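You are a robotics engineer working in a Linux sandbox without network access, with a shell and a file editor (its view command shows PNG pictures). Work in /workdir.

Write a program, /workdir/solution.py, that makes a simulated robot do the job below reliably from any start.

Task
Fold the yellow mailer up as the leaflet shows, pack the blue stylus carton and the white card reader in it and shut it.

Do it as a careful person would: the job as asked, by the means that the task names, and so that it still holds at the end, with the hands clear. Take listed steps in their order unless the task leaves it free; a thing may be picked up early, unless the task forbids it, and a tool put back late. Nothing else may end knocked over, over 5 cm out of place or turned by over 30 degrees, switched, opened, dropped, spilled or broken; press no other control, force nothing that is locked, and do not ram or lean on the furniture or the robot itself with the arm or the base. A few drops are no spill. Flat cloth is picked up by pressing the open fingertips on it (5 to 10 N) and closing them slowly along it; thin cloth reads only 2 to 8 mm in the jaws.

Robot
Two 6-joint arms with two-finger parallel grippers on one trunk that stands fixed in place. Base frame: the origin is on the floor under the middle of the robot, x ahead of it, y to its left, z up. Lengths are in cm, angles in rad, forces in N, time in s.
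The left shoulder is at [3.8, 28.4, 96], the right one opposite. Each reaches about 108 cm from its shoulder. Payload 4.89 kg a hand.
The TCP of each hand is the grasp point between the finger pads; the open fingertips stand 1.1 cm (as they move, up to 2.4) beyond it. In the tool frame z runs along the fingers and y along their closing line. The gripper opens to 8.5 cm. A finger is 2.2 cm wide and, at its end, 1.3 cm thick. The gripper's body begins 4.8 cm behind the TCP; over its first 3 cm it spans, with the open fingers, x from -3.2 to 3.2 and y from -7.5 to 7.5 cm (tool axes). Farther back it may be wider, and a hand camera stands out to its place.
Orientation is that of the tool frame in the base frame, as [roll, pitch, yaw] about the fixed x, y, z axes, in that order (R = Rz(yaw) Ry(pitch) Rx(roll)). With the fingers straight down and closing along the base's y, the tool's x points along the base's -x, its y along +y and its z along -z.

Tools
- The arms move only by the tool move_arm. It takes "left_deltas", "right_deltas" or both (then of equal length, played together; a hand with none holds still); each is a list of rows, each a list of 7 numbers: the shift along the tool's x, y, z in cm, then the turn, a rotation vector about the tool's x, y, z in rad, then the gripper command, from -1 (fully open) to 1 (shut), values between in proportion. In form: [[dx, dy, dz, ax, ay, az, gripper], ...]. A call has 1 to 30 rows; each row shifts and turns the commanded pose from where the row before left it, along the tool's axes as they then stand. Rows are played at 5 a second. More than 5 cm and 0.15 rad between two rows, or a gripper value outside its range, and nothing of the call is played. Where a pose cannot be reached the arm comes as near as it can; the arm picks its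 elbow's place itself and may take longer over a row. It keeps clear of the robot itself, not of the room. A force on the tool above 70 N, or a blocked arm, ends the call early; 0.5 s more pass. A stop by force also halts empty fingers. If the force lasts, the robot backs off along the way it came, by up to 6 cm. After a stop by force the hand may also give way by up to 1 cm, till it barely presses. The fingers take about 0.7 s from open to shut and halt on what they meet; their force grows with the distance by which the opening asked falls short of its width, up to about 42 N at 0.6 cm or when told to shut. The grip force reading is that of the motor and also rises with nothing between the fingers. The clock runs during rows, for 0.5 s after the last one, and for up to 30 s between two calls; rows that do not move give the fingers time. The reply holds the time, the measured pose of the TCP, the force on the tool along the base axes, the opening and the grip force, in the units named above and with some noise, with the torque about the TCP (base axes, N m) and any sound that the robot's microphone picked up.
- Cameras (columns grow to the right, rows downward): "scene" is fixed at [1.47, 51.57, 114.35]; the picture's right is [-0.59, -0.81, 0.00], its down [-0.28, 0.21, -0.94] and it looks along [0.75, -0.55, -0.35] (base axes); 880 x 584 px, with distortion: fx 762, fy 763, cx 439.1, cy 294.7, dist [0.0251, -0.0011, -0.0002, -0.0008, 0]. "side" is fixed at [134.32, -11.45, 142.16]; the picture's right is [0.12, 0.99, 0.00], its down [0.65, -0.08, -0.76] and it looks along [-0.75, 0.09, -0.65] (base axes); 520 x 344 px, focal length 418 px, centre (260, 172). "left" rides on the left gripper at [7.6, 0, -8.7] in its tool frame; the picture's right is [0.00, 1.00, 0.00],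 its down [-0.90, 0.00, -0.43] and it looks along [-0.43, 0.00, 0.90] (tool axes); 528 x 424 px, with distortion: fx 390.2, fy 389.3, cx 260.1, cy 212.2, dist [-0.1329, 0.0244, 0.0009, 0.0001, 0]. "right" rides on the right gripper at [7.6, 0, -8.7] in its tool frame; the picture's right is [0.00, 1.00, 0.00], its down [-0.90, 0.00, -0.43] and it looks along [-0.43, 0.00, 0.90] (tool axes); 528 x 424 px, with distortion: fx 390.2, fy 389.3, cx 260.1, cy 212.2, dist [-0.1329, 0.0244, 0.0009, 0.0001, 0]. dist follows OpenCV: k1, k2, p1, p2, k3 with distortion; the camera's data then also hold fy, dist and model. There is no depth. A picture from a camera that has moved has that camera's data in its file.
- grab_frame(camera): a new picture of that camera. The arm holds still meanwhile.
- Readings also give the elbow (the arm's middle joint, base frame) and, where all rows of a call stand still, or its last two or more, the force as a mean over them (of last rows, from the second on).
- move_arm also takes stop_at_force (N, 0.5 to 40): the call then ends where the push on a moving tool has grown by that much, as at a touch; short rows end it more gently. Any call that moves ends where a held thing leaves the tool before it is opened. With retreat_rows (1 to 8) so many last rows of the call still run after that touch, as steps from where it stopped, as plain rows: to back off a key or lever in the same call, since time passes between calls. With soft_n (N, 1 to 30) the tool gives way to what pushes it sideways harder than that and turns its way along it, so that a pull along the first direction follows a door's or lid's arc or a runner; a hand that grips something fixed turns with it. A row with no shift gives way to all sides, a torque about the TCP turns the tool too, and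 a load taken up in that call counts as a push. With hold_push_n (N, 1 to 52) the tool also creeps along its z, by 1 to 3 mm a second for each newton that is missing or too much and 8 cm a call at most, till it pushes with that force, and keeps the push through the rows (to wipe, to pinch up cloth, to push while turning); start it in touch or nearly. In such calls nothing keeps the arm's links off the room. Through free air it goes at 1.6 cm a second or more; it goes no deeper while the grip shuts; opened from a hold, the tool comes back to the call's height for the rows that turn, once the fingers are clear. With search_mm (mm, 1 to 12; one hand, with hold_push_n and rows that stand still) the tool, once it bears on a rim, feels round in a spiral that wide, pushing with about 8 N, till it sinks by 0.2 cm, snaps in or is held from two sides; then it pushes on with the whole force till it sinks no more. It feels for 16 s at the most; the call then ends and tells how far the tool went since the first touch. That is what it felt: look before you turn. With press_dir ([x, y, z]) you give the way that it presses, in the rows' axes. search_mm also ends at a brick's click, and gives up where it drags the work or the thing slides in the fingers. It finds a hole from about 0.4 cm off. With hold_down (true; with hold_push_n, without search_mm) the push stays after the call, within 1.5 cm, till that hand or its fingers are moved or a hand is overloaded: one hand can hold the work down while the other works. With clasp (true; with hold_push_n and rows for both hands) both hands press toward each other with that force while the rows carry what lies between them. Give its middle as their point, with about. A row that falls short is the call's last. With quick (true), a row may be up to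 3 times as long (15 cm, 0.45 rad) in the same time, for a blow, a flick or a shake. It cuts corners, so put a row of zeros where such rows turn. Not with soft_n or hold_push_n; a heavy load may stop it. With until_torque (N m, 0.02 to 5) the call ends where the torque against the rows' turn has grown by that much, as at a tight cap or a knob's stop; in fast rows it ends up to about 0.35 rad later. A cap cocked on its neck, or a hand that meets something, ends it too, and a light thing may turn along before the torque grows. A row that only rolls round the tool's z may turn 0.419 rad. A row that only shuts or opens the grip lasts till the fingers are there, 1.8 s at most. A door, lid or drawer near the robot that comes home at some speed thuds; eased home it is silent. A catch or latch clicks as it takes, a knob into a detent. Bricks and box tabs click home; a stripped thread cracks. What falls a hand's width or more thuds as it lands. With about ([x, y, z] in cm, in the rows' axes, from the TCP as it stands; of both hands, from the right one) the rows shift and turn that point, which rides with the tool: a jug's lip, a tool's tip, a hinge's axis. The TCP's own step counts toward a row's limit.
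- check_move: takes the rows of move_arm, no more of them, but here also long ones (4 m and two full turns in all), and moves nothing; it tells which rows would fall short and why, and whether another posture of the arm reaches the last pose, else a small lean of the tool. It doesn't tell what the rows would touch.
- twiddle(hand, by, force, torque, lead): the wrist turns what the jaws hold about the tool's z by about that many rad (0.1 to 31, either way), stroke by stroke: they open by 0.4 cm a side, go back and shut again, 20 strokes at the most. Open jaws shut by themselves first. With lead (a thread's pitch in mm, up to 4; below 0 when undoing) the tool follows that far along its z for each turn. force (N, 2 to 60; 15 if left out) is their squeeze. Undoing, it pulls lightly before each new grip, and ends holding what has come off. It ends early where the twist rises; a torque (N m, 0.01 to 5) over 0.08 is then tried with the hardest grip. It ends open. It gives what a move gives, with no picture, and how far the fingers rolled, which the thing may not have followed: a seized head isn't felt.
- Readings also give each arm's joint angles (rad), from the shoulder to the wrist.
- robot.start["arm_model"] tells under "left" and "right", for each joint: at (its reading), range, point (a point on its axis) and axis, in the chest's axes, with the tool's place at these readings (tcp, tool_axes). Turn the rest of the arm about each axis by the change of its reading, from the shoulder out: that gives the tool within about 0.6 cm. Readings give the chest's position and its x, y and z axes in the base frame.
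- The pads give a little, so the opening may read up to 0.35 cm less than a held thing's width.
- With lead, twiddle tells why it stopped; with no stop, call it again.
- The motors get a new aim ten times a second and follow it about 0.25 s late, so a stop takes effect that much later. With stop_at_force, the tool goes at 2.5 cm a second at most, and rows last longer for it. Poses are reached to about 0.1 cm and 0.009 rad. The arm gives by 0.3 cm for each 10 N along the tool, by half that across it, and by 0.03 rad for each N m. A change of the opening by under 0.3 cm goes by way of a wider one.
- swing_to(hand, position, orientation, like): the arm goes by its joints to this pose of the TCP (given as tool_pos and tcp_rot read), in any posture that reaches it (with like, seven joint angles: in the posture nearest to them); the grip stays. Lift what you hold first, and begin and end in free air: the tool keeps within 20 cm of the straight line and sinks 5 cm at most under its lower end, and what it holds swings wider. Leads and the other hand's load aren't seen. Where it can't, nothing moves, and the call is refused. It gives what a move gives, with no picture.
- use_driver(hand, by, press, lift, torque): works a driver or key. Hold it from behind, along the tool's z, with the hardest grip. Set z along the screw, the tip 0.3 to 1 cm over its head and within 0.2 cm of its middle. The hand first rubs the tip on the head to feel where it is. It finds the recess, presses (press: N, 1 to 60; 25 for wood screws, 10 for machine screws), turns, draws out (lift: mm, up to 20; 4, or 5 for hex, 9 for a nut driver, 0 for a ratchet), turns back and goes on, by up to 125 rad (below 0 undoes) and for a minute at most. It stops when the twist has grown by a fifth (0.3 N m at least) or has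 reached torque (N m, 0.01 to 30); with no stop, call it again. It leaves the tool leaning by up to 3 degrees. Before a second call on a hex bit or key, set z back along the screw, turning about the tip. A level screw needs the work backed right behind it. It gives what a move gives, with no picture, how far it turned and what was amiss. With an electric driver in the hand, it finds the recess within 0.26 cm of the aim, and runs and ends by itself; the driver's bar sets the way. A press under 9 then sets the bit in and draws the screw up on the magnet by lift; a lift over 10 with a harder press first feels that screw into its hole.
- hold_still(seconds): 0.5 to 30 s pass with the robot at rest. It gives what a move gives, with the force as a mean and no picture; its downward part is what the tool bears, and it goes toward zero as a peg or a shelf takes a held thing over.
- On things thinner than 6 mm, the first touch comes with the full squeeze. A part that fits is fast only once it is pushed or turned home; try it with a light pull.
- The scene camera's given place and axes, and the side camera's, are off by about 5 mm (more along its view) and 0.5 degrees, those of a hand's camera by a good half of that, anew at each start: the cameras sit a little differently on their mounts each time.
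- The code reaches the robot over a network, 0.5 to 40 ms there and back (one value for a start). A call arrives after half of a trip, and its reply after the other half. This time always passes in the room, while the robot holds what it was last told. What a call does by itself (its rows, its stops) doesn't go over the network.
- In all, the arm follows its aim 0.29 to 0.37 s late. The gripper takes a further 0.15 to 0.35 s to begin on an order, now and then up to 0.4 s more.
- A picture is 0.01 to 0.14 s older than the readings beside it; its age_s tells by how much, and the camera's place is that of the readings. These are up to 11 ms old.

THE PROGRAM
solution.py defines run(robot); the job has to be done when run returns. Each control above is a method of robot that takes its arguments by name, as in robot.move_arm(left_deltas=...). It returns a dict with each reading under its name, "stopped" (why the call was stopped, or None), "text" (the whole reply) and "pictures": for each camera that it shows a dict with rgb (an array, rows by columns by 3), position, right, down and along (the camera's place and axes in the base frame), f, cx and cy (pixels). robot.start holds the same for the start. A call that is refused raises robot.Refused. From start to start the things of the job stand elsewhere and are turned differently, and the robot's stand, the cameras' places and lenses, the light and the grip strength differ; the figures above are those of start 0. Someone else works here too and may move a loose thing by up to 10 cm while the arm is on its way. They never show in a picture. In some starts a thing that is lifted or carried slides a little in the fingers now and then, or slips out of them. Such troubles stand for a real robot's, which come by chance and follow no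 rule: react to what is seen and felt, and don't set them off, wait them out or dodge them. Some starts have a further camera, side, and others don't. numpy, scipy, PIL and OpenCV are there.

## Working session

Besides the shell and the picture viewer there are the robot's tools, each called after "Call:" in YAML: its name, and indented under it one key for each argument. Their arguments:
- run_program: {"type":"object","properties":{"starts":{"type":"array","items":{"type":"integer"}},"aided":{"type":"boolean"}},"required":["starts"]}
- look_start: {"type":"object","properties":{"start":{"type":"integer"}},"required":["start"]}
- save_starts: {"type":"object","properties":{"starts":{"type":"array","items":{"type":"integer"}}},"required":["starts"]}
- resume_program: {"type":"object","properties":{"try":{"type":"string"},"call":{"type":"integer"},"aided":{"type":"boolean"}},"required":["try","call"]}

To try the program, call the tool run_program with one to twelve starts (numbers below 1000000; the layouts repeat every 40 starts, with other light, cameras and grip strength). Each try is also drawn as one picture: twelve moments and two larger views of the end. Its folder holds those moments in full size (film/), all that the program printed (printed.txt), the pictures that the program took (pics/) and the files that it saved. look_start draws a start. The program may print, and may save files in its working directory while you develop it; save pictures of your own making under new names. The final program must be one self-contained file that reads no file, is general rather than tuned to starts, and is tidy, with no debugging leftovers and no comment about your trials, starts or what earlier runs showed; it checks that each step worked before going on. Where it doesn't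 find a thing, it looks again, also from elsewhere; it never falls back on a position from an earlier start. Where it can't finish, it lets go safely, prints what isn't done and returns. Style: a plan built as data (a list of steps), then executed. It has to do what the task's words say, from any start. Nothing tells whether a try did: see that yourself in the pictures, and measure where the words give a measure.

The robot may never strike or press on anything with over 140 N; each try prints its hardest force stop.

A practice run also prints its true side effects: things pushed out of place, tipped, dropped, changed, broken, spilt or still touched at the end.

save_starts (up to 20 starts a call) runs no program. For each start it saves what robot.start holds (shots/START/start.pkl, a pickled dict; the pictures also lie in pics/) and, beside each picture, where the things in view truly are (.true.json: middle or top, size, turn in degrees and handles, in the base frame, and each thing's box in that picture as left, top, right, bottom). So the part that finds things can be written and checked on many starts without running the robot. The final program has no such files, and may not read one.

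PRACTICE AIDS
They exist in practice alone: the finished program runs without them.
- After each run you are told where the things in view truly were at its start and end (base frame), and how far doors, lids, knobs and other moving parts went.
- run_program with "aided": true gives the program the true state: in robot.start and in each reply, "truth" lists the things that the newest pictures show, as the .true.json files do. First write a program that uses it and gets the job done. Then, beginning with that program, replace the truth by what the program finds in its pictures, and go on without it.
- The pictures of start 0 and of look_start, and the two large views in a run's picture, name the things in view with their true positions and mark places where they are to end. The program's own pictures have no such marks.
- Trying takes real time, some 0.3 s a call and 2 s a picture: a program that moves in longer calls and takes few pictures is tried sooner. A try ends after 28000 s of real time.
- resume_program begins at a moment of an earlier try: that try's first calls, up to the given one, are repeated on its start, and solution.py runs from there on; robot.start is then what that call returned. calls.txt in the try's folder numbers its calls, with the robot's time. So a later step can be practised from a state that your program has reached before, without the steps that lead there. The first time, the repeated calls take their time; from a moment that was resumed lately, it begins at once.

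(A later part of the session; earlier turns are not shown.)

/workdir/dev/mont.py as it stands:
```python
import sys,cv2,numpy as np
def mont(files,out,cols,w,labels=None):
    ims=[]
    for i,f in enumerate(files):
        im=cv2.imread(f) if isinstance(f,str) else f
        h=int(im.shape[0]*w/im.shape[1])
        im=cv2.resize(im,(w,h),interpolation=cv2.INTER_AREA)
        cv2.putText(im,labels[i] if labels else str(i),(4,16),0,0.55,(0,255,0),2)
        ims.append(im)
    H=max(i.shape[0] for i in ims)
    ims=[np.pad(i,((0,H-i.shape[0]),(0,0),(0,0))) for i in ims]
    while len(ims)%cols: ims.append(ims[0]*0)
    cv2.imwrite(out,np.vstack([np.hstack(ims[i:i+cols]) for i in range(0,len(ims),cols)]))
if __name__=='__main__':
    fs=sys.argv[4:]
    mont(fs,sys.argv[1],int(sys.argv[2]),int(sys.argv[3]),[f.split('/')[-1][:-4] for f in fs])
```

Call:
run_program:
  starts: [88,89,90,91,92]
  aided: false

```text
start 88: the program ran to its end; ended at 975 s after 398 calls; force stops 0; side effects: none; picture: runs/076_start88/film.png
truly, at the start (base frame, cm): yellow mailer middle [68.6, 5.3, 74.1], turned -43.0 degrees; blue stylus carton middle [97.3, 2.4, 74.8], turned -29.0 degrees; yellow mailer inside top [68.8, 5.6, 74.3], turned -43.0 degrees; white card reader middle [90.0, -18.2, 74.8], turned -163.0 degrees; yellow mailer left inner wall middle [55.3, 17.6, 74.1], turned to -0.0 degrees (shut 90.0, open 0.0); yellow mailer left wall top middle [57.6, 15.5, 74.1], turned to -0.0 degrees (shut 90.0, open 0.0); yellow mailer left outer wall middle [60.0, 13.3, 74.1], turned to -0.0 degrees (shut 90.0, open 0.0); yellow mailer left front ear middle [55.3, 6.8, 74.1], turned to -0.0 degrees (shut 90.0, open 0.0); yellow mailer left back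 ear middle [66.1, 18.4, 74.1], turned to 0.0 degrees (shut 90.0, open 0.0); magnifying glass middle [73.5, -56.6, 82.9], turned -131.0 degrees; yellow mailer left lid wing middle [72.3, 23.7, 74.1], turned to 0.0 degrees (shut 90.0, open 0.0); yellow mailer front wall middle [63.1, -0.6, 74.1], turned to -0.0 degrees (shut 90.0, open 0.0); yellow mailer back wall middle [74.1, 11.2, 74.1], turned to -0.0 degrees (shut 90.0, open 0.0); yellow mailer right front ear middle [71.0, -7.8, 74.1], turned to -0.0 degrees (shut 90.0, open 0.0); yellow mailer lid middle [79.4, 17.0, 74.1], turned to -0.0 degrees (shut 90.0, open 0.0); yellow mailer right inner wall middle [81.8, -7.1, 74.1], turned to -0.0 degrees (shut 90.0, open 0.0)
truly, at the end (base frame, cm): yellow mailer middle [66.6, 14.0, 74.1], turned -86.0 degrees; blue stylus carton middle [65.0, 13.8, 75.1], turned 90.0 degrees; yellow mailer inside top [67.0, 14.0, 74.3], turned -86.0 degrees; white card reader middle [69.1, 14.2, 75.1], turned -87.0 degrees; yellow mailer right wall top middle [67.1, 5.5, 80.0], turned to 87.0 degrees (shut 90.0, open 0.0); yellow mailer left wall top middle [66.0, 22.5, 79.9], turned to 91.7 degrees (shut 90.0, open 0.0); yellow mailer right front ear middle [63.9, 5.3, 77.1], turned to 89.4 degrees (shut 90.0, open 0.0); yellow mailer left front ear middle [62.8, 22.3, 77.1], turned to 89.4 degrees (shut 90.0, open 0.0); yellow mailer right lid wing middle [67.1, 6.2, 77.6], turned to 88.9 degrees (shut 90.0, open 0.0); yellow mailer right outer wall middle [67.1, 5.1, 77.1], turned to 89.5 degrees (shut 90.0, open 0.0); yellow mailer right inner wall middle [67.1, 5.8, 77.2], turned to 92.3 degrees (shut 90.0, open 0.0); yellow mailer left lid wing middle [66.2, 21.6, 77.6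], turned to 92.3 degrees (shut 90.0, open 0.0); yellow mailer lid middle [66.6, 14.0, 79.7], turned to 91.3 degrees (shut 90.0, open 0.0); yellow mailer left outer wall middle [66.0, 22.8, 77.1], turned to 89.5 degrees (shut 90.0, open 0.0); yellow mailer left inner wall middle [66.0, 22.1, 77.1], turned to 87.6 degrees (shut 90.0, open 0.0); yellow mailer front wall middle [61.1, 13.6, 77.0], turned to 84.3 degrees (shut 90.0, open 0.0)
truly, parts that move: yellow mailer left inner wall turns from 90 (shut) to 0 (open) degrees: -0 at the start, -0 to 135.7 on the way, 87.6 at the end; yellow mailer left wall top turns from 90 (shut) to 0 (open) degrees: -0 at the start, -0 to 93 on the way, 91.7 at the end; yellow mailer left outer wall turns from 90 (shut) to 0 (open) degrees: -0 at the start, -0 to 90.5 on the way, 89.5 at the end; yellow mailer left front ear turns from 90 (shut) to 0 (open) degrees: -0 at the start, -64.8 to 156.5 on the way, 89.4 at the end; yellow mailer left back ear turns from 90 (shut) to 0 (open) degrees: 0 at the start, -23.1 to 154.8 on the way, 89.4 at the end; yellow mailer left lid wing turns from 90 (shut) to 0 (open) degrees: 0 at the start, 0 to 146.1 on the way, 92.3 at the end; yellow mailer front wall turns from 90 (shut) to 0 (open) degrees: -0 at the start, -0 to 157.1 on the way, 84.3 at the end; yellow mailer back wall turns from 90 (shut) to 0 (open) degrees: -0 at the start, -0 to 147.7 on the way, 91.3 at the end
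The mailer is folded, packed and shut.

start 89: the program ran to its end; ended at 911 s after 379 calls; force stops 0; side effects: none; picture: runs/076_start89/film.png
truly, at the start (base frame, cm): yellow mailer middle [69.2, 1.8, 74.1], turned -43.0 degrees; blue stylus carton middle [94.0, -2.3, 74.8], turned 45.0 degrees; yellow mailer inside top [69.5, 2.1, 74.3], turned -43.0 degrees; white card reader middle [97.3, -20.3, 74.8], turned 0.0 degrees; magnifying glass middle [66.5, -56.6, 82.9], turned -131.0 degrees; yellow mailer left inner wall middle [55.9, 14.1, 74.1], turned to -0.0 degrees (shut 90.0, open 0.0); yellow mailer left back ear middle [66.7, 14.9, 74.1], turned to 0.0 degrees (shut 90.0, open 0.0); yellow mailer left wall top middle [58.2, 11.9, 74.1], turned to -0.0 degrees (shut 90.0, open 0.0); yellow mailer left outer wall middle [60.6, 9.7, 74.1], turned to -0.0 degrees (shut 90.0, open 0.0); yellow mailer left lid wing middle [72.8, 20.2, 74.1], turned to 0.0 degrees (shut 90.0, open 0.0); yellow mailer right front ear middle [71.8, -11.3, 74.1], turned to -0.0 degrees (shut 90.0, open 0.0); yellow mailer left front ear middle [56.0, 3.2, 74.1], turned to -0.0 degrees (shut 90.0, open 0.0); yellow mailer back wall middle [74.7, 7.7, 74.1], turned to -0.0 degrees (shut 90.0, open 0.0); yellow mailer lid middle [80.0, 13.6, 74.1], turned to -0.0 degrees (shut 90.0, open 0.0); yellow mailer front wall middle [63.8, -4.1, 74.1], turned to 0.0 degrees (shut 90.0, open 0.0); paperback middle [89.5, -59.8, 90.9], turned -135.0 degrees
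truly, at the end (base frame, cm): yellow mailer middle [60.6, 12.9, 74.1], turned -83.0 degrees; blue stylus carton middle [59.0, 12.6, 75.1], turned 96.0 degrees; yellow mailer inside top [60.9, 13.0, 74.3], turned -83.0 degrees; white card reader middle [63.1, 13.4, 75.1], turned 97.0 degrees; yellow mailer right wall top middle [61.6, 4.5, 80.0], turned to 87.4 degrees (shut 90.0, open 0.0); yellow mailer left wall top middle [59.5, 21.4, 80.0], turned to 84.7 degrees (shut 90.0, open 0.0); yellow mailer right front ear middle [58.4, 4.1, 77.2], turned to 89.4 degrees (shut 90.0, open 0.0); yellow mailer right lid wing middle [61.6, 5.3, 77.6], turned to 89.0 degrees (shut 90.0, open 0.0); yellow mailer lid middle [60.6, 12.9, 79.7], turned to 91.3 degrees (shut 90.0, open 0.0); yellow mailer left front ear middle [56.3, 21.0, 77.2], turned to 89.4 degrees (shut 90.0, open 0.0); yellow mailer right inner wall middle [61.5, 4.8, 77.2], turned to 91.8 degrees (shut 90.0, open 0.0); yellow mailer right outer wall middle [61.6, 4.1, 77.1], turned to 89.5 degrees (shut 90.0, open 0.0); yellow mailer front wall middle [55.1, 12.3, 77.0], turned to 83.3 degrees (shut 90.0, open 0.0); yellow mailer tuck flap middle [55.7, 12.3, 76.9], turned to 88.1 degrees (shut 90.0, open 0.0); yellow mailer left lid wing middle [59.7, 20.6, 77.6], turned to 88.9 degrees (shut 90.0, open 0.0); yellow mailer left outer wall middle [59.5, 21.7, 77.1], turned to 89.5 degrees (shut 90.0, open 0.0)
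truly, parts that move: yellow mailer left inner wall turns from 90 (shut) to 0 (open) degrees: -0 at the start, -0 to 135.3 on the way, 94.5 at the end; yellow mailer left back ear turns from 90 (shut) to 0 (open) degrees: 0 at the start, -20.4 to 156.4 on the way, 89.5 at the end; yellow mailer left wall top turns from 90 (shut) to 0 (open) degrees: -0 at the start, -0 to 89.2 on the way, 84.7 at the end; yellow mailer left outer wall turns from 90 (shut) to 0 (open) degrees: -0 at the start, -0 to 90.5 on the way, 89.5 at the end; yellow mailer left lid wing turns from 90 (shut) to 0 (open) degrees: 0 at the start, -0.1 to 146 on the way, 88.9 at the end; yellow mailer right front ear turns from 90 (shut) to 0 (open) degrees: -0 at the start, -68.6 to 157.4 on the way, 89.4 at the end; yellow mailer left front ear turns from 90 (shut) to 0 (open) degrees: -0 at the start, -68.6 to 153.4 on the way, 89.4 at the end; yellow mailer back wall turns from 90 (shut) to 0 (open) degrees: -0 at the start, -0.1 to 146.7 on the way, 91.3 at the end
The mailer is folded, packed and shut.

start 90: the program ran to its end; ended at 883 s after 360 calls; force stops 0; side effects: none; picture: runs/076_start90/film.png
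truly, at the start (base frame, cm): yellow mailer middle [73.3, -0.1, 74.1], turned -30.0 degrees; blue stylus carton middle [105.4, -9.2, 74.8], turned 21.0 degrees; yellow mailer inside top [73.5, 0.3, 74.3], turned -30.0 degrees; white card reader middle [90.9, -28.4, 74.8], turned -42.0 degrees; yellow mailer left inner wall middle [57.6, 8.9, 74.1], turned to -0.0 degrees (shut 90.0, open 0.0); yellow mailer left wall top middle [60.3, 7.4, 74.1], turned to -0.0 degrees (shut 90.0, open 0.0); yellow mailer left back ear middle [67.9, 12.1, 74.1], turned to 0.0 degrees (shut 90.0, open 0.0); yellow mailer left outer wall middle [63.1, 5.7, 74.1], turned to -0.0 degrees (shut 90.0, open 0.0); yellow mailer left lid wing middle [72.7, 18.7, 74.1], turned to 0.0 degrees (shut 90.0, open 0.0); yellow mailer front wall middle [69.4, -7.0, 74.1], turned to 0.0 degrees (shut 90.0, open 0.0); yellow mailer right front ear middle [78.7, -12.3, 74.1], turned to -0.0 degrees (shut 90.0, open 0.0); yellow mailer left front ear middle [60.1, -1.6, 74.1], turned to -0.0 degrees (shut 90.0, open 0.0); magnifying glass middle [66.5, -63.7, 82.9], turned -131.0 degrees; yellow mailer back wall middle [77.3, 6.9, 74.1], turned to -0.0 degrees (shut 90.0, open 0.0); yellow mailer lid middle [81.2, 13.8, 74.1], turned to -0.0 degrees (shut 90.0, open 0.0); yellow mailer right outer wall middle [83.5, -5.9, 74.1], turned to -0.0 degrees (shut 90.0, open 0.0)
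truly, at the end (base frame, cm): yellow mailer middle [61.3, 7.9, 74.1], turned -88.0 degrees; blue stylus carton middle [59.8, 7.9, 75.1], turned 91.0 degrees; yellow mailer inside top [61.7, 7.9, 74.3], turned -88.0 degrees; white card reader middle [63.9, 8.1, 75.1], turned -88.0 degrees; yellow mailer right wall top middle [61.7, -0.7, 80.0], turned to 88.6 degrees (shut 90.0, open 0.0); yellow mailer left wall top middle [60.9, 16.4, 79.9], turned to 93.5 degrees (shut 90.0, open 0.0); yellow mailer right front ear middle [58.5, -0.8, 77.1], turned to 89.4 degrees (shut 90.0, open 0.0); yellow mailer left front ear middle [57.8, 16.2, 77.1], turned to 89.4 degrees (shut 90.0, open 0.0); yellow mailer right lid wing middle [61.7, 0.1, 77.6], turned to 88.9 degrees (shut 90.0, open 0.0); yellow mailer right outer wall middle [61.7, -1.0, 77.1], turned to 89.5 degrees (shut 90.0, open 0.0); yellow mailer right inner wall middle [61.6, -0.3, 77.2], turned to 90.7 degrees (shut 90.0, open 0.0); yellow mailer left lid wing middle [61.1, 15.6, 77.6], turned to 88.9 degrees (shut 90.0, open 0.0); yellow mailer left outer wall middle [60.9, 16.7, 77.1], turned to 89.5 degrees (shut 90.0, open 0.0); yellow mailer lid middle [61.3, 7.9, 79.7], turned to 91.3 degrees (shut 90.0, open 0.0); yellow mailer left inner wall middle [60.9, 16.0, 77.1], turned to 85.7 degrees (shut 90.0, open 0.0); yellow mailer front wall middle [55.9, 7.6, 77.0], turned to 84.7 degrees (shut 90.0, open 0.0)
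truly, parts that move: yellow mailer left inner wall turns from 90 (shut) to 0 (open) degrees: -0 at the start, -0 to 133.9 on the way, 85.7 at the end; yellow mailer left wall top turns from 90 (shut) to 0 (open) degrees: -0 at the start, -0 to 95 on the way, 93.5 at the end; yellow mailer left back ear turns from 90 (shut) to 0 (open) degrees: 0 at the start, -23 to 158.5 on the way, 89.5 at the end; yellow mailer left outer wall turns from 90 (shut) to 0 (open) degrees: -0 at the start, -0 to 90.5 on the way, 89.5 at the end; yellow mailer left lid wing turns from 90 (shut) to 0 (open) degrees: 0 at the start, -0.1 to 146.5 on the way, 88.9 at the end; yellow mailer front wall turns from 90 (shut) to 0 (open) degrees: 0 at the start, 0 to 158.2 on the way, 84.7 at the end; yellow mailer right front ear turns from 90 (shut) to 0 (open) degrees: -0 at the start, -68.7 to 154.1 on the way, 89.4 at the end; yellow mailer left front ear turns from 90 (shut) to 0 (open) degrees: -0 at the start, -68.7 to 156.2 on the way, 89.4 at the end
The mailer is folded, packed and shut.

start 91: the program ran to its end; ended at 896 s after 372 calls; force stops 0; side effects: none; picture: runs/076_start91/film.png
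truly, at the start (base frame, cm): yellow mailer middle [65.8, -1.5, 74.1], turned -55.0 degrees; blue stylus carton middle [97.1, -13.8, 74.8], turned 170.0 degrees; yellow mailer inside top [66.2, -1.3, 74.3], turned -55.0 degrees; white card reader middle [87.0, -22.3, 74.8], turned 51.0 degrees; yellow mailer left back ear middle [66.1, 11.8, 74.1], turned to 0.0 degrees (shut 90.0, open 0.0); yellow mailer left wall top middle [57.2, 10.7, 74.1], turned to -0.0 degrees (shut 90.0, open 0.0); yellow mailer left outer wall middle [59.1, 8.1, 74.1], turned to -0.0 degrees (shut 90.0, open 0.0); yellow mailer left inner wall middle [55.4, 13.3, 74.1], turned to -0.0 degrees (shut 90.0, open 0.0); yellow mailer left lid wing middle [73.2, 15.7, 74.1], turned to 0.0 degrees (shut 90.0, open 0.0); yellow mailer back wall middle [72.4, 3.1, 74.1], turned to -0.0 degrees (shut 90.0, open 0.0); yellow mailer left front ear middle [53.2, 2.7, 74.1], turned to -0.0 degrees (shut 90.0, open 0.0); yellow mailer lid middle [78.9, 7.7, 74.1], turned to -0.0 degrees (shut 90.0, open 0.0); yellow mailer tuck flap middle [85.0, 12.0, 74.1], turned to -0.0 degrees (shut 90.0, open 0.0); yellow mailer right front ear middle [65.6, -14.9, 74.1], turned to -0.0 degrees (shut 90.0, open 0.0); yellow mailer front wall middle [59.3, -6.2, 74.1], turned to 0.0 degrees (shut 90.0, open 0.0); yellow mailer right back ear middle [78.5, -5.8, 74.1], turned to 0.0 degrees (shut 90.0, open 0.0)
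truly, at the end (base frame, cm): yellow mailer middle [57.3, 11.2, 74.1], turned -88.0 degrees; blue stylus carton middle [56.1, 11.0, 75.1], turned -86.0 degrees; yellow mailer inside top [57.7, 11.2, 74.3], turned -88.0 degrees; white card reader middle [59.9, 11.1, 75.1], turned 93.0 degrees; yellow mailer left wall top middle [57.0, 19.7, 79.9], turned to 93.8 degrees (shut 90.0, open 0.0); yellow mailer right wall top middle [57.7, 2.6, 80.0], turned to 88.4 degrees (shut 90.0, open 0.0); yellow mailer right front ear middle [54.5, 2.5, 77.1], turned to 89.4 degrees (shut 90.0, open 0.0); yellow mailer left front ear middle [53.8, 19.5, 77.1], turned to 89.4 degrees (shut 90.0, open 0.0); yellow mailer right lid wing middle [57.7, 3.4, 77.6], turned to 88.9 degrees (shut 90.0, open 0.0); yellow mailer left lid wing middle [57.1, 18.9, 77.6], turned to 88.9 degrees (shut 90.0, open 0.0); yellow mailer left outer wall middle [56.9, 20.0, 77.1], turned to 89.5 degrees (shut 90.0, open 0.0); yellow mailer right outer wall middle [57.7, 2.3, 77.1], turned to 89.5 degrees (shut 90.0, open 0.0); yellow mailer right inner wall middle [57.7, 3.0, 77.2], turned to 90.9 degrees (shut 90.0, open 0.0); yellow mailer left inner wall middle [57.0, 19.3, 77.1], turned to 85.5 degrees (shut 90.0, open 0.0); yellow mailer lid middle [57.3, 11.2, 79.7], turned to 91.3 degrees (shut 90.0, open 0.0); yellow mailer front wall middle [51.9, 10.9, 77.0], turned to 85.1 degrees (shut 90.0, open 0.0)
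truly, parts that move: yellow mailer left back ear turns from 90 (shut) to 0 (open) degrees: 0 at the start, -23.2 to 157.1 on the way, 89.5 at the end; yellow mailer left wall top turns from 90 (shut) to 0 (open) degrees: -0 at the start, -0 to 95 on the way, 93.8 at the end; yellow mailer left outer wall turns from 90 (shut) to 0 (open) degrees: -0 at the start, -0 to 90.5 on the way, 89.5 at the end; yellow mailer left inner wall turns from 90 (shut) to 0 (open) degrees: -0 at the start, -0 to 137 on the way, 85.5 at the end; yellow mailer left lid wing turns from 90 (shut) to 0 (open) degrees: 0 at the start, 0 to 147.7 on the way, 88.9 at the end; yellow mailer back wall turns from 90 (shut) to 0 (open) degrees: -0 at the start, -0 to 147.7 on the way, 91.3 at the end; yellow mailer left front ear turns from 90 (shut) to 0 (open) degrees: -0 at the start, -70.5 to 157.1 on the way, 89.4 at the end; yellow mailer lid turns from 90 (shut) to 0 (open) degrees: -0 at the start, -3.2 to 91.4 on the way, 91.3 at the end
pack the card reader: the card reader is not in the fingers
The mailer is folded, packed and shut.

start 92: the program ran to its end; ended at 936 s after 378 calls; force stops 0; side effects: none; picture: runs/076_start92/film.png
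truly, at the start (base frame, cm): yellow mailer middle [67.7, 2.1, 74.1], turned 170.0 degrees; blue stylus carton middle [88.4, -10.8, 74.8], turned 49.0 degrees; yellow mailer inside top [67.6, 1.7, 74.3], turned 170.0 degrees; white card reader middle [87.8, -28.4, 74.8], turned 59.0 degrees; yellow mailer right front ear middle [58.5, 11.7, 74.1], turned to -0.0 degrees (shut 90.0, open 0.0); yellow mailer right wall top middle [52.9, 4.7, 74.1], turned to -0.0 degrees (shut 90.0, open 0.0); yellow mailer right inner wall middle [49.9, 5.2, 74.1], turned to 0.0 degrees (shut 90.0, open 0.0); yellow mailer right outer wall middle [56.1, 4.1, 74.1], turned to -0.0 degrees (shut 90.0, open 0.0); yellow mailer tuck flap middle [63.6, -21.1, 74.1], turned to -0.0 degrees (shut 90.0, open 0.0); yellow mailer front wall middle [69.1, 10.0, 74.1], turned to 0.0 degrees (shut 90.0, open 0.0); yellow mailer right back ear middle [55.8, -3.9, 74.1], turned to 0.0 degrees (shut 90.0, open 0.0); yellow mailer right lid wing middle [55.3, -12.0, 74.1], turned to 0.0 degrees (shut 90.0, open 0.0); magnifying glass middle [66.5, -63.7, 82.9], turned -131.0 degrees; yellow mailer lid middle [64.9, -13.7, 74.1], turned to -0.0 degrees (shut 90.0, open 0.0); yellow mailer back wall middle [66.3, -5.9, 74.1], turned to -0.0 degrees (shut 90.0, open 0.0); yellow mailer left lid wing middle [74.6, -15.4, 74.1], turned to 0.0 degrees (shut 90.0, open 0.0)
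truly, at the end (base frame, cm): yellow mailer middle [60.0, 7.7, 74.1], turned -91.0 degrees; blue stylus carton middle [58.8, 7.8, 75.1], turned 89.0 degrees; yellow mailer inside top [60.4, 7.7, 74.3], turned -91.0 degrees; white card reader middle [62.7, 7.9, 75.1], turned 89.0 degrees; yellow mailer right wall top middle [59.9, -0.8, 80.0], turned to 90.3 degrees (shut 90.0, open 0.0); yellow mailer left wall top middle [60.1, 16.3, 79.9], turned to 93.8 degrees (shut 90.0, open 0.0); yellow mailer right front ear middle [56.8, -0.7, 77.1], turned to 89.4 degrees (shut 90.0, open 0.0); yellow mailer left front ear middle [57.0, 16.3, 77.1], turned to 89.4 degrees (shut 90.0, open 0.0); yellow mailer right lid wing middle [60.0, 0.0, 77.6], turned to 88.9 degrees (shut 90.0, open 0.0); yellow mailer right outer wall middle [59.9, -1.1, 77.1], turned to 89.5 degrees (shut 90.0, open 0.0); yellow mailer right inner wall middle [59.9, -0.4, 77.1], turned to 89.0 degrees (shut 90.0, open 0.0); yellow mailer left lid wing middle [60.2, 15.5, 77.6], turned to 88.9 degrees (shut 90.0, open 0.0); yellow mailer left outer wall middle [60.1, 16.6, 77.1], turned to 89.5 degrees (shut 90.0, open 0.0); yellow mailer lid middle [60.0, 7.7, 79.7], turned to 91.3 degrees (shut 90.0, open 0.0); yellow mailer left inner wall middle [60.1, 15.9, 77.1], turned to 85.5 degrees (shut 90.0, open 0.0); yellow mailer right back ear middle [62.7, -0.8, 76.9], turned to 89.4 degrees (shut 90.0, open 0.0)
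truly, parts that move: yellow mailer right front ear turns from 90 (shut) to 0 (open) degrees: -0 at the start, -68.3 to 151.5 on the way, 89.4 at the end; yellow mailer right wall top turns from 90 (shut) to 0 (open) degrees: -0 at the start, -0.8 to 94 on the way, 90.3 at the end; yellow mailer right inner wall turns from 90 (shut) to 0 (open) degrees: 0 at the start, 0 to 138.8 on the way, 89 at the end; yellow mailer right outer wall turns from 90 (shut) to 0 (open) degrees: -0 at the start, -4 to 90.5 on the way, 89.5 at the end; yellow mailer tuck flap turns from 90 (shut) to 0 (open) degrees: -0 at the start, -2.2 to 118.1 on the way, 88.2 at the end; yellow mailer front wall turns from 90 (shut) to 0 (open) degrees: 0 at the start, 0 to 158.1 on the way, 85.1 at the end; yellow mailer right back ear turns from 90 (shut) to 0 (open) degrees: 0 at the start, -23.1 to 151.6 on the way, 89.4 at the end; yellow mailer right lid wing turns from 90 (shut) to 0 (open) degrees: 0 at the start, 0 to 143.6 on the way, 88.9 at the end
The mailer is folded, packed and shut.
```

Call:
run_program:
  starts: [93,94,95,96,97]
  aided: false

```text
start 93: the program ran to its end; ended at 923 s after 390 calls; force stops 0; side effects: none; picture: runs/077_start93/film.png
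truly, at the start (base frame, cm): yellow mailer middle [74.3, 14.1, 74.1], turned -110.0 degrees; blue stylus carton middle [99.9, -10.3, 74.8], turned -48.0 degrees; yellow mailer inside top [74.7, 14.0, 74.3], turned -110.0 degrees; white card reader middle [95.6, -19.9, 74.8], turned 92.0 degrees; yellow mailer left front ear middle [70.7, 26.9, 74.1], turned to -0.0 degrees (shut 90.0, open 0.0); yellow mailer front wall middle [66.8, 16.9, 74.1], turned to 0.0 degrees (shut 90.0, open 0.0); yellow mailer right inner wall middle [68.0, -2.9, 74.1], turned to -0.0 degrees (shut 90.0, open 0.0); yellow mailer left outer wall middle [78.4, 25.1, 74.1], turned to -0.0 degrees (shut 90.0, open 0.0); yellow mailer left wall top middle [79.6, 28.2, 74.1], turned to -0.0 degrees (shut 90.0, open 0.0); yellow mailer left inner wall middle [80.7, 31.1, 74.1], turned to -0.0 degrees (shut 90.0, open 0.0); magnifying glass middle [70.0, -53.0, 82.9], turned -131.0 degrees; yellow mailer right wall top middle [69.1, 0.1, 74.1], turned to -0.0 degrees (shut 90.0, open 0.0); yellow mailer right outer wall middle [70.2, 3.1, 74.1], turned to -0.0 degrees (shut 90.0, open 0.0); yellow mailer right front ear middle [63.2, 6.8, 74.1], turned to -0.0 degrees (shut 90.0, open 0.0); yellow mailer right back ear middle [78.0, 1.3, 74.1], turned to 0.0 degrees (shut 90.0, open 0.0); yellow mailer left back ear middle [85.5, 21.4, 74.1], turned to 0.0 degrees (shut 90.0, open 0.0)
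truly, at the end (base frame, cm): yellow mailer middle [63.2, 19.6, 74.1], turned -94.0 degrees; blue stylus carton middle [61.7, 20.3, 75.1], turned 85.0 degrees; yellow mailer inside top [63.6, 19.5, 74.3], turned -94.0 degrees; white card reader middle [66.0, 19.5, 75.1], turned 85.0 degrees; yellow mailer right wall top middle [62.6, 11.1, 80.0], turned to 86.5 degrees (shut 90.0, open 0.0); yellow mailer left wall top middle [63.9, 28.0, 79.9], turned to 93.0 degrees (shut 90.0, open 0.0); yellow mailer left front ear middle [60.7, 28.3, 77.1], turned to 89.4 degrees (shut 90.0, open 0.0); yellow mailer right front ear middle [59.4, 11.3, 77.1], turned to 89.4 degrees (shut 90.0, open 0.0); yellow mailer right lid wing middle [62.8, 11.8, 77.6], turned to 88.9 degrees (shut 90.0, open 0.0); yellow mailer left lid wing middle [63.9, 27.3, 77.6], turned to 88.9 degrees (shut 90.0, open 0.0); yellow mailer right outer wall middle [62.6, 10.7, 77.1], turned to 89.5 degrees (shut 90.0, open 0.0); yellow mailer right inner wall middle [62.6, 11.4, 77.2], turned to 92.7 degrees (shut 90.0, open 0.0); yellow mailer left outer wall middle [63.9, 28.4, 77.1], turned to 89.5 degrees (shut 90.0, open 0.0); yellow mailer left inner wall middle [63.8, 27.7, 77.1], turned to 86.3 degrees (shut 90.0, open 0.0); yellow mailer lid middle [63.3, 19.5, 79.7], turned to 91.2 degrees (shut 90.0, open 0.0); yellow mailer front wall middle [57.8, 19.9, 77.0], turned to 84.6 degrees (shut 90.0, open 0.0)
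truly, parts that move: yellow mailer left front ear turns from 90 (shut) to 0 (open) degrees: -0 at the start, -64.7 to 158.3 on the way, 89.4 at the end; yellow mailer front wall turns from 90 (shut) to 0 (open) degrees: 0 at the start, 0 to 157.1 on the way, 84.6 at the end; yellow mailer right inner wall turns from 90 (shut) to 0 (open) degrees: -0 at the start, -0 to 138.2 on the way, 92.7 at the end; yellow mailer left outer wall turns from 90 (shut) to 0 (open) degrees: -0 at the start, -0 to 90.5 on the way, 89.5 at the end; yellow mailer left wall top turns from 90 (shut) to 0 (open) degrees: -0 at the start, -0 to 94.2 on the way, 93 at the end; yellow mailer left inner wall turns from 90 (shut) to 0 (open) degrees: -0 at the start, -0 to 134.6 on the way, 86.3 at the end; yellow mailer right wall top turns from 90 (shut) to 0 (open) degrees: -0 at the start, -0.4 to 90.4 on the way, 86.5 at the end; yellow mailer right outer wall turns from 90 (shut) to 0 (open) degrees: -0 at the start, -7.6 to 90.5 on the way, 89.5 at the end
fold the left wing: the wing has caught on the finger
The mailer is folded, packed and shut.

start 94: the program ran to its end; ended at 950 s after 391 calls; force stops 0; side effects: none; picture: runs/077_start94/film.png
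truly, at the start (base frame, cm): yellow mailer middle [72.5, -3.7, 74.1], turned -47.0 degrees; blue stylus carton middle [102.8, -3.6, 74.8], turned -25.0 degrees; yellow mailer inside top [72.8, -3.5, 74.3], turned -47.0 degrees; white card reader middle [94.9, -10.8, 74.8], turned 53.0 degrees; yellow mailer left inner wall middle [60.2, 9.6, 74.1], turned to -0.0 degrees (shut 90.0, open 0.0); magnifying glass middle [70.0, -60.1, 82.9], turned -131.0 degrees; yellow mailer left wall top middle [62.3, 7.3, 74.1], turned to -0.0 degrees (shut 90.0, open 0.0); yellow mailer left outer wall middle [64.5, 4.9, 74.1], turned to -0.0 degrees (shut 90.0, open 0.0); yellow mailer left back ear middle [71.0, 9.5, 74.1], turned to 0.0 degrees (shut 90.0, open 0.0); yellow mailer left front ear middle [59.4, -1.2, 74.1], turned to -0.0 degrees (shut 90.0, open 0.0); paperback middle [93.1, -63.3, 90.9], turned -135.0 degrees; yellow mailer left lid wing middle [77.6, 14.3, 74.1], turned to 0.0 degrees (shut 90.0, open 0.0); yellow mailer right front ear middle [73.9, -17.0, 74.1], turned to -0.0 degrees (shut 90.0, open 0.0); book middle [92.8, -67.0, 93.7], turned -135.0 degrees; book middle [90.4, -69.4, 93.7], turned -135.0 degrees; paperback middle [84.3, -72.1, 90.9], turned -135.0 degrees
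truly, at the end (base frame, cm): yellow mailer middle [63.1, 10.0, 74.1], turned -88.0 degrees; blue stylus carton middle [61.5, 10.0, 75.1], turned 90.0 degrees; yellow mailer inside top [63.5, 10.1, 74.3], turned -88.0 degrees; white card reader middle [65.8, 10.2, 75.1], turned 92.0 degrees; yellow mailer right wall top middle [63.3, 1.5, 80.0], turned to 88.5 degrees (shut 90.0, open 0.0); yellow mailer left wall top middle [62.8, 18.6, 79.9], turned to 91.9 degrees (shut 90.0, open 0.0); yellow mailer right front ear middle [60.1, 1.4, 77.1], turned to 89.4 degrees (shut 90.0, open 0.0); yellow mailer left front ear middle [59.6, 18.5, 77.1], turned to 89.4 degrees (shut 90.0, open 0.0); yellow mailer right lid wing middle [63.4, 2.3, 77.6], turned to 88.9 degrees (shut 90.0, open 0.0); yellow mailer right outer wall middle [63.3, 1.2, 77.1], turned to 89.5 degrees (shut 90.0, open 0.0); yellow mailer right inner wall middle [63.3, 1.9, 77.2], turned to 90.8 degrees (shut 90.0, open 0.0); yellow mailer left lid wing middle [62.9, 17.8, 77.6], turned to 88.9 degrees (shut 90.0, open 0.0); yellow mailer left outer wall middle [62.8, 18.9, 77.1], turned to 89.5 degrees (shut 90.0, open 0.0); yellow mailer lid middle [63.1, 10.0, 79.7], turned to 91.2 degrees (shut 90.0, open 0.0); yellow mailer left inner wall middle [62.8, 18.2, 77.1], turned to 87.4 degrees (shut 90.0, open 0.0); yellow mailer front wall middle [57.6, 9.9, 77.0], turned to 84.2 degrees (shut 90.0, open 0.0)
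truly, parts that move: yellow mailer left inner wall turns from 90 (shut) to 0 (open) degrees: -0 at the start, -0.1 to 136.4 on the way, 87.4 at the end; yellow mailer left wall top turns from 90 (shut) to 0 (open) degrees: -0 at the start, -0.1 to 93.2 on the way, 91.9 at the end; yellow mailer left outer wall turns from 90 (shut) to 0 (open) degrees: -0 at the start, -0 to 90.5 on the way, 89.5 at the end; yellow mailer left back ear turns from 90 (shut) to 0 (open) degrees: 0 at the start, -22.5 to 155.6 on the way, 89.5 at the end; yellow mailer left front ear turns from 90 (shut) to 0 (open) degrees: -0 at the start, -69.5 to 157.2 on the way, 89.4 at the end; yellow mailer left lid wing turns from 90 (shut) to 0 (open) degrees: 0 at the start, 0 to 146.4 on the way, 88.9 at the end; yellow mailer right front ear turns from 90 (shut) to 0 (open) degrees: -0 at the start, -69.5 to 153.6 on the way, 89.4 at the end; yellow mailer front wall turns from 90 (shut) to 0 (open) degrees: 0 at the start, 0 to 158.5 on the way, 84.2 at the end
The mailer is folded, packed and shut.

start 95: the program ran to its end; ended at 969 s after 391 calls; force stops 0; side effects: none; picture: runs/077_start95/film.png
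truly, at the start (base frame, cm): yellow mailer middle [69.5, 9.8, 74.1], turned -33.0 degrees; blue stylus carton middle [94.6, -6.0, 74.8], turned 139.0 degrees; yellow mailer inside top [69.7, 10.2, 74.3], turned -33.0 degrees; white card reader middle [91.3, -13.5, 74.8], turned -163.0 degrees; yellow mailer right front ear middle [74.2, -2.7, 74.1], turned to -0.0 degrees (shut 90.0, open 0.0); yellow mailer left wall top middle [56.9, 18.0, 74.1], turned to -0.0 degrees (shut 90.0, open 0.0); yellow mailer left outer wall middle [59.6, 16.2, 74.1], turned to -0.0 degrees (shut 90.0, open 0.0); yellow mailer left inner wall middle [54.2, 19.7, 74.1], turned to -0.0 degrees (shut 90.0, open 0.0); yellow mailer left back ear middle [64.7, 22.3, 74.1], turned to 0.0 degrees (shut 90.0, open 0.0); yellow mailer left front ear middle [56.1, 9.0, 74.1], turned to -0.0 degrees (shut 90.0, open 0.0); yellow mailer front wall middle [65.1, 3.1, 74.1], turned to 0.0 degrees (shut 90.0, open 0.0); yellow mailer left lid wing middle [69.9, 28.6, 74.1], turned to 0.0 degrees (shut 90.0, open 0.0); yellow mailer back wall middle [73.8, 16.6, 74.1], turned to -0.0 degrees (shut 90.0, open 0.0); yellow mailer right wall top middle [82.0, 1.7, 74.1], turned to -0.0 degrees (shut 90.0, open 0.0); yellow mailer right inner wall middle [84.7, 0.0, 74.1], turned to -0.0 degrees (shut 90.0, open 0.0); yellow mailer right outer wall middle [79.3, 3.4, 74.1], turned to -0.0 degrees (shut 90.0, open 0.0)
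truly, at the end (base frame, cm): yellow mailer middle [61.3, 14.0, 74.1], turned -90.0 degrees; blue stylus carton middle [59.8, 13.8, 75.1], turned -90.0 degrees; yellow mailer inside top [61.7, 14.0, 74.3], turned -90.0 degrees; white card reader middle [63.8, 13.9, 75.1], turned -90.0 degrees; yellow mailer right wall top middle [61.3, 5.5, 80.0], turned to 86.1 degrees (shut 90.0, open 0.0); yellow mailer left wall top middle [61.3, 22.5, 79.9], turned to 92.3 degrees (shut 90.0, open 0.0); yellow mailer right front ear middle [58.1, 5.5, 77.1], turned to 89.4 degrees (shut 90.0, open 0.0); yellow mailer left front ear middle [58.1, 22.5, 77.1], turned to 89.4 degrees (shut 90.0, open 0.0); yellow mailer right lid wing middle [61.4, 6.3, 77.6], turned to 89.6 degrees (shut 90.0, open 0.0); yellow mailer right outer wall middle [61.3, 5.1, 77.1], turned to 89.5 degrees (shut 90.0, open 0.0); yellow mailer right inner wall middle [61.3, 5.8, 77.2], turned to 93.2 degrees (shut 90.0, open 0.0); yellow mailer lid middle [61.3, 14.0, 79.7], turned to 91.2 degrees (shut 90.0, open 0.0); yellow mailer left lid wing middle [61.4, 21.7, 77.6], turned to 88.9 degrees (shut 90.0, open 0.0); yellow mailer left outer wall middle [61.3, 22.8, 77.1], turned to 89.5 degrees (shut 90.0, open 0.0); yellow mailer left inner wall middle [61.3, 22.1, 77.1], turned to 87.0 degrees (shut 90.0, open 0.0); yellow mailer front wall middle [55.9, 14.0, 77.0], turned to 84.3 degrees (shut 90.0, open 0.0)
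truly, parts that move: yellow mailer right front ear turns from 90 (shut) to 0 (open) degrees: -0 at the start, -68.3 to 153.1 on the way, 89.4 at the end; yellow mailer left wall top turns from 90 (shut) to 0 (open) degrees: -0 at the start, -0 to 93.4 on the way, 92.3 at the end; yellow mailer left outer wall turns from 90 (shut) to 0 (open) degrees: -0 at the start, -0 to 90.5 on the way, 89.5 at the end; yellow mailer left inner wall turns from 90 (shut) to 0 (open) degrees: -0 at the start, -0.1 to 130.9 on the way, 87 at the end; yellow mailer left back ear turns from 90 (shut) to 0 (open) degrees: 0 at the start, -24.9 to 156.5 on the way, 89.5 at the end; yellow mailer left front ear turns from 90 (shut) to 0 (open) degrees: -0 at the start, -68.3 to 153.9 on the way, 89.4 at the end; yellow mailer front wall turns from 90 (shut) to 0 (open) degrees: 0 at the start, 0 to 158.1 on the way, 84.3 at the end; yellow mailer left lid wing turns from 90 (shut) to 0 (open) degrees: 0 at the start, 0 to 136.5 on the way, 88.9 at the end
fold the left wing: the wing has caught on the finger
The mailer is folded, packed and shut.

start 96: the program ran to its end; ended at 969 s after 400 calls; force stops 0; side effects: none; picture: runs/077_start96/film.png
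truly, at the start (base frame, cm): yellow mailer middle [66.6, 16.9, 74.1], turned 157.0 degrees; blue stylus carton middle [97.2, 2.7, 74.8], turned -16.0 degrees; yellow mailer inside top [66.5, 16.5, 74.3], turned 157.0 degrees; white card reader middle [91.3, -20.6, 74.8], turned -126.0 degrees; yellow mailer tuck flap middle [57.5, -4.7, 74.1], turned to -0.0 degrees (shut 90.0, open 0.0); yellow mailer right front ear middle [59.8, 28.4, 74.1], turned to -0.0 degrees (shut 90.0, open 0.0); yellow mailer right outer wall middle [55.8, 21.5, 74.1], turned to -0.0 degrees (shut 90.0, open 0.0); yellow mailer right wall top middle [52.8, 22.7, 74.1], turned to -0.0 degrees (shut 90.0, open 0.0); yellow mailer right inner wall middle [49.9, 24.0, 74.1], turned to -0.0 degrees (shut 90.0, open 0.0); yellow mailer lid middle [60.4, 2.2, 74.1], turned to -0.0 degrees (shut 90.0, open 0.0); yellow mailer right back ear middle [53.6, 13.8, 74.1], turned to 0.0 degrees (shut 90.0, open 0.0); yellow mailer left lid wing middle [69.4, -1.6, 74.1], turned to 0.0 degrees (shut 90.0, open 0.0); yellow mailer front wall middle [69.7, 24.3, 74.1], turned to 0.0 degrees (shut 90.0, open 0.0); yellow mailer right lid wing middle [51.4, 6.0, 74.1], turned to 0.0 degrees (shut 90.0, open 0.0); yellow mailer back wall middle [63.5, 9.5, 74.1], turned to -0.0 degrees (shut 90.0, open 0.0); yellow mailer left back ear middle [73.4, 5.4, 74.1], turned to 0.0 degrees (shut 90.0, open 0.0)
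truly, at the end (base frame, cm): yellow mailer middle [59.6, 15.5, 74.1], turned -90.0 degrees; blue stylus carton middle [58.2, 15.4, 75.1], turned 89.0 degrees; yellow mailer inside top [60.0, 15.5, 74.3], turned -90.0 degrees; white card reader middle [62.5, 15.8, 75.1], turned -90.0 degrees; yellow mailer right wall top middle [59.6, 7.0, 80.0], turned to 85.2 degrees (shut 90.0, open 0.0); yellow mailer left wall top middle [59.7, 24.0, 80.0], turned to 90.2 degrees (shut 90.0, open 0.0); yellow mailer right front ear middle [56.4, 7.0, 77.1], turned to 89.4 degrees (shut 90.0, open 0.0); yellow mailer left front ear middle [56.5, 24.1, 77.1], turned to 89.4 degrees (shut 90.0, open 0.0); yellow mailer right lid wing middle [59.7, 7.8, 77.6], turned to 89.0 degrees (shut 90.0, open 0.0); yellow mailer right outer wall middle [59.6, 6.7, 77.1], turned to 89.5 degrees (shut 90.0, open 0.0); yellow mailer right inner wall middle [59.6, 7.4, 77.2], turned to 94.1 degrees (shut 90.0, open 0.0); yellow mailer left lid wing middle [59.8, 23.2, 77.6], turned to 91.3 degrees (shut 90.0, open 0.0); yellow mailer left outer wall middle [59.7, 24.4, 77.1], turned to 89.5 degrees (shut 90.0, open 0.0); yellow mailer left inner wall middle [59.7, 23.7, 77.1], turned to 89.1 degrees (shut 90.0, open 0.0); yellow mailer lid middle [59.6, 15.5, 79.7], turned to 91.3 degrees (shut 90.0, open 0.0); yellow mailer right back ear middle [62.4, 7.0, 76.9], turned to 89.5 degrees (shut 90.0, open 0.0)
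truly, parts that move: yellow mailer tuck flap turns from 90 (shut) to 0 (open) degrees: -0 at the start, -3.4 to 118.6 on the way, 88.1 at the end; yellow mailer right front ear turns from 90 (shut) to 0 (open) degrees: -0 at the start, -66.9 to 156.8 on the way, 89.4 at the end; yellow mailer right outer wall turns from 90 (shut) to 0 (open) degrees: -0 at the start, -4.9 to 90.4 on the way, 89.5 at the end; yellow mailer right wall top turns from 90 (shut) to 0 (open) degrees: -0 at the start, -0.6 to 90.5 on the way, 85.2 at the end; yellow mailer right inner wall turns from 90 (shut) to 0 (open) degrees: -0 at the start, -0 to 138.4 on the way, 94.1 at the end; yellow mailer lid turns from 90 (shut) to 0 (open) degrees: -0 at the start, -2.2 to 91.4 on the way, 91.3 at the end; yellow mailer right back ear turns from 90 (shut) to 0 (open) degrees: 0 at the start, -22.8 to 149.2 on the way, 89.5 at the end; yellow mailer left lid wing turns from 90 (shut) to 0 (open) degrees: 0 at the start, 0 to 142.6 on the way, 91.3 at the end
The mailer is folded, packed and shut.

start 97: the program ran to its end; ended at 862 s after 362 calls; force stops 0; side effects: none; picture: runs/077_start97/film.png
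truly, at the start (base frame, cm): yellow mailer middle [69.0, 7.1, 74.1], turned -96.0 degrees; blue stylus carton middle [84.9, -17.3, 74.8], turned 129.0 degrees; yellow mailer inside top [69.4, 7.0, 74.3], turned -96.0 degrees; white card reader middle [102.9, -6.2, 74.8], turned -56.0 degrees; magnifying glass middle [66.5, -56.6, 82.9], turned -131.0 degrees; yellow mailer left inner wall middle [70.8, 25.1, 74.1], turned to -0.0 degrees (shut 90.0, open 0.0); yellow mailer left wall top middle [70.5, 22.0, 74.1], turned to -0.0 degrees (shut 90.0, open 0.0); paperback middle [89.5, -59.8, 90.9], turned -135.0 degrees; yellow mailer left outer wall middle [70.2, 18.8, 74.1], turned to -0.0 degrees (shut 90.0, open 0.0); yellow mailer right inner wall middle [67.2, -11.0, 74.1], turned to -0.0 degrees (shut 90.0, open 0.0); yellow mailer left front ear middle [62.2, 18.5, 74.1], turned to -0.0 degrees (shut 90.0, open 0.0); yellow mailer left back ear middle [77.9, 17.0, 74.1], turned to 0.0 degrees (shut 90.0, open 0.0); book middle [89.2, -63.5, 93.7], turned -135.0 degrees; yellow mailer right wall top middle [67.5, -7.8, 74.1], turned to -0.0 degrees (shut 90.0, open 0.0); book middle [86.9, -65.9, 93.7], turned -135.0 degrees; leaflet middle [101.7, 31.0, 87.3], turned -37.0 degrees
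truly, at the end (base frame, cm): yellow mailer middle [59.6, 14.8, 74.1], turned -91.0 degrees; blue stylus carton middle [58.1, 14.7, 75.1], turned -92.0 degrees; yellow mailer inside top [60.0, 14.8, 74.3], turned -91.0 degrees; white card reader middle [62.3, 14.9, 75.1], turned -91.0 degrees; yellow mailer right wall top middle [59.4, 6.3, 80.0], turned to 87.2 degrees (shut 90.0, open 0.0); yellow mailer left wall top middle [59.7, 23.3, 79.9], turned to 92.8 degrees (shut 90.0, open 0.0); yellow mailer right front ear middle [56.2, 6.4, 77.1], turned to 89.4 degrees (shut 90.0, open 0.0); yellow mailer left front ear middle [56.6, 23.4, 77.1], turned to 89.4 degrees (shut 90.0, open 0.0); yellow mailer right lid wing middle [59.5, 7.1, 77.6], turned to 88.9 degrees (shut 90.0, open 0.0); yellow mailer left lid wing middle [59.8, 22.6, 77.6], turned to 88.9 degrees (shut 90.0, open 0.0); yellow mailer right outer wall middle [59.4, 6.0, 77.1], turned to 89.5 degrees (shut 90.0, open 0.0); yellow mailer right inner wall middle [59.4, 6.7, 77.2], turned to 92.0 degrees (shut 90.0, open 0.0); yellow mailer left outer wall middle [59.7, 23.7, 77.1], turned to 89.5 degrees (shut 90.0, open 0.0); yellow mailer left inner wall middle [59.7, 23.0, 77.1], turned to 86.5 degrees (shut 90.0, open 0.0); yellow mailer lid middle [59.6, 14.8, 79.7], turned to 91.3 degrees (shut 90.0, open 0.0); yellow mailer right back ear middle [62.3, 6.3, 76.9], turned to 89.4 degrees (shut 90.0, open 0.0)
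truly, parts that move: yellow mailer left inner wall turns from 90 (shut) to 0 (open) degrees: -0 at the start, -0.1 to 135.3 on the way, 86.5 at the end; yellow mailer left wall top turns from 90 (shut) to 0 (open) degrees: -0 at the start, -0.1 to 94 on the way, 92.8 at the end; yellow mailer left outer wall turns from 90 (shut) to 0 (open) degrees: -0 at the start, -0.1 to 90.5 on the way, 89.5 at the end; yellow mailer right inner wall turns from 90 (shut) to 0 (open) degrees: -0 at the start, -0 to 138 on the way, 92 at the end; yellow mailer left front ear turns from 90 (shut) to 0 (open) degrees: -0 at the start, -67.8 to 159.2 on the way, 89.4 at the end; yellow mailer left back ear turns from 90 (shut) to 0 (open) degrees: 0 at the start, -21.3 to 155.8 on the way, 89.5 at the end; yellow mailer right wall top turns from 90 (shut) to 0 (open) degrees: -0 at the start, -0.6 to 90.6 on the way, 87.2 at the end; yellow mailer right outer wall turns from 90 (shut) to 0 (open) degrees: -0 at the start, -5.1 to 90.5 on the way, 89.5 at the end
The mailer is folded, packed and shut.
```

```bash
cd /workdir && python3 dev/mont.py dev/ends_077.png 4 400 $(ls runs/076_start*/film/11_* runs/077_start*/film/11_*); ls runs/076_start91/pics/*right.png | tail -22 | tr '\n' ' '; echo; python3 dev/mont.py dev/r91.png 5 320 $(ls runs/076_start91/pics/*right.png | tail -20 | head -15); sed -n 235,310p runs/076_start91/calls.txt | tr '\n' ';'; sed -n 1665,1690p solution.py; sed -n 1868,1908p solution.py
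```

```text
runs/076_start91/pics/270_right.png runs/076_start91/pics/277_right.png runs/076_start91/pics/284_right.png runs/076_start91/pics/291_right.png runs/076_start91/pics/297_right.png runs/076_start91/pics/300_right.png runs/076_start91/pics/302_right.png runs/076_start91/pics/311_right.png runs/076_start91/pics/313_right.png runs/076_start91/pics/315_right.png runs/076_start91/pics/328_right.png runs/076_start91/pics/331_right.png runs/076_start91/pics/345_right.png runs/076_start91/pics/365_right.png runs/076_start91/pics/370_right.png runs/076_start91/pics/385_right.png runs/076_start91/pics/387_right.png runs/076_start91/pics/400_right.png runs/076_start91/pics/403_right.png runs/076_start91/pics/406_right.png runs/076_start91/pics/411_right.png runs/076_start91/pics/425_right.png 
235 597.2 s move_arm;236 598.7 s move_arm;237 598.7 s grab_frame;238 604.6 s move_arm;239 604.6 s grab_frame;240 605.9 s move_arm;241 609.3 s move_arm;242 611.2 s move_arm;243 614.0 s move_arm;244 617.5 s move_arm;245 617.5 s grab_frame;246 622.4 s move_arm;247 625.1 s move_arm;248 626.9 s move_arm;249 629.8 s move_arm;250 631.6 s move_arm;251 631.7 s grab_frame;252 635.6 s move_arm;253 635.6 s grab_frame;254 635.7 s grab_frame;255 638.8 s move_arm;256 638.8 s grab_frame;257 643.0 s move_arm;258 645.0 s move_arm;259 647.8 s move_arm;260 649.7 s move_arm;261 654.0 s move_arm;262 657.7 s move_arm;263 657.7 s grab_frame;264 657.8 s grab_frame;265 660.9 s move_arm;266 660.9 s grab_frame;267 663.6 s move_arm;268 663.6 s grab_frame;269 668.1 s move_arm;270 670.2 s move_arm;271 672.7 s move_arm;272 674.1 s move_arm;273 674.2 s grab_frame;274 678.8 s move_arm;275 680.1 s move_arm;276 683.5 s move_arm;277 685.4 s move_arm;278 688.3 s move_arm;279 690.1 s move_arm;280 690.2 s grab_frame;281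 694.0 s move_arm;282 694.1 s grab_frame;283 694.1 s grab_frame;284 697.8 s move_arm;285 700.1 s move_arm;286 701.8 s move_arm;287 701.8 s grab_frame;288 705.0 s move_arm;289 709.3 s move_arm;290 711.7 s move_arm;291 713.6 s move_arm;292 715.0 s move_arm;293 718.1 s move_arm;294 721.2 s move_arm;295 721.2 s grab_frame;296 721.3 s grab_frame;297 727.2 s move_arm;298 729.7 s move_arm;299 732.0 s move_arm;300 733.4 s move_arm;301 733.5 s grab_frame;302 736.7 s move_arm;303 743.9 s move_arm;304 746.0 s move_arm;305 748.8 s move_arm;306 752.7 s move_arm;307 755.3 s move_arm;308 756.8 s move_arm;309 759.3 s move_arm;310 761.1 s move_arm;
    def carton_is_packed(self):
        return self.carton_lies_clear() and self.stowed[CARTON].middle[1] < -1

    def sweep_tray(self):
        """Passes in over the right wall, to lay down what has slipped in and stands on its end."""
        over, *inside = (tips_at((u, 1.8, height), lean(0, -17))
                         for u, height in ((8.9, 6.7), (6.5, 6.7), (5.5, 5.5), (-1, 5.5)))
        self.travel(RIGHT, shifted(over, vec(0, -2, 7)), shifted(over, 2 * Z))
        self.ease(RIGHT, over, *inside)
        self.travel(RIGHT, shifted(inside[-1], vec(0, -2, 7)), speed=BRISK)

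    def pack_reader(self):
        if READER in self.carried:
            self.sweep_tray()
            if self.inspect(READER):
                return
        self.pick_up(READER, True, -17, 0.7)
        goal = self.bring_over(READER, 2.5, lean(0, -17), 0.8)
        self.travel(RIGHT, shifted(goal, vec(0, -0.5, 6.5)), speed=BRISK)
        self.release(goal)
        self.inspect(READER)

    def reader_is_packed(self):
        return READER in self.stowed


def work(job, step):
    if job.eyes.calibrated:
        job.get_ready()
    step.action(job)


def review(job, step):
    if job.mailer:
        job.look(step.usual)


def attempt(job, step, part):
    """Runs a part of a step; after a mishap it lets go and says so. Tells whether it went well."""
    try:
        part(job, step)
    except (Failed, job.rig.robot.Refused) as mishap:
        print(f"{step.title}: {mishap}")
        job.withdraw()
        return False
    return True


def carry_out(job, step):
    """Does a step, looks at the outcome, and tries again; tells whether it came right."""
    for _ in range(TRIES):
        if is_done(job, step):
            return True
        attempt(job, step, work)
        if not any(attempt(job, step, review) for _ in range(2)):
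            return False
    return is_done(job, step)


def run(robot):
    job = Job(robot)
    for number, step in enumerate(PLAN):
        if not carry_out(job, step):
            print(f"Stopped. Not done: {'; '.join(rest.title for rest in PLAN[number:])}.")
            return
    print("The mailer is folded, packed and shut.")
```

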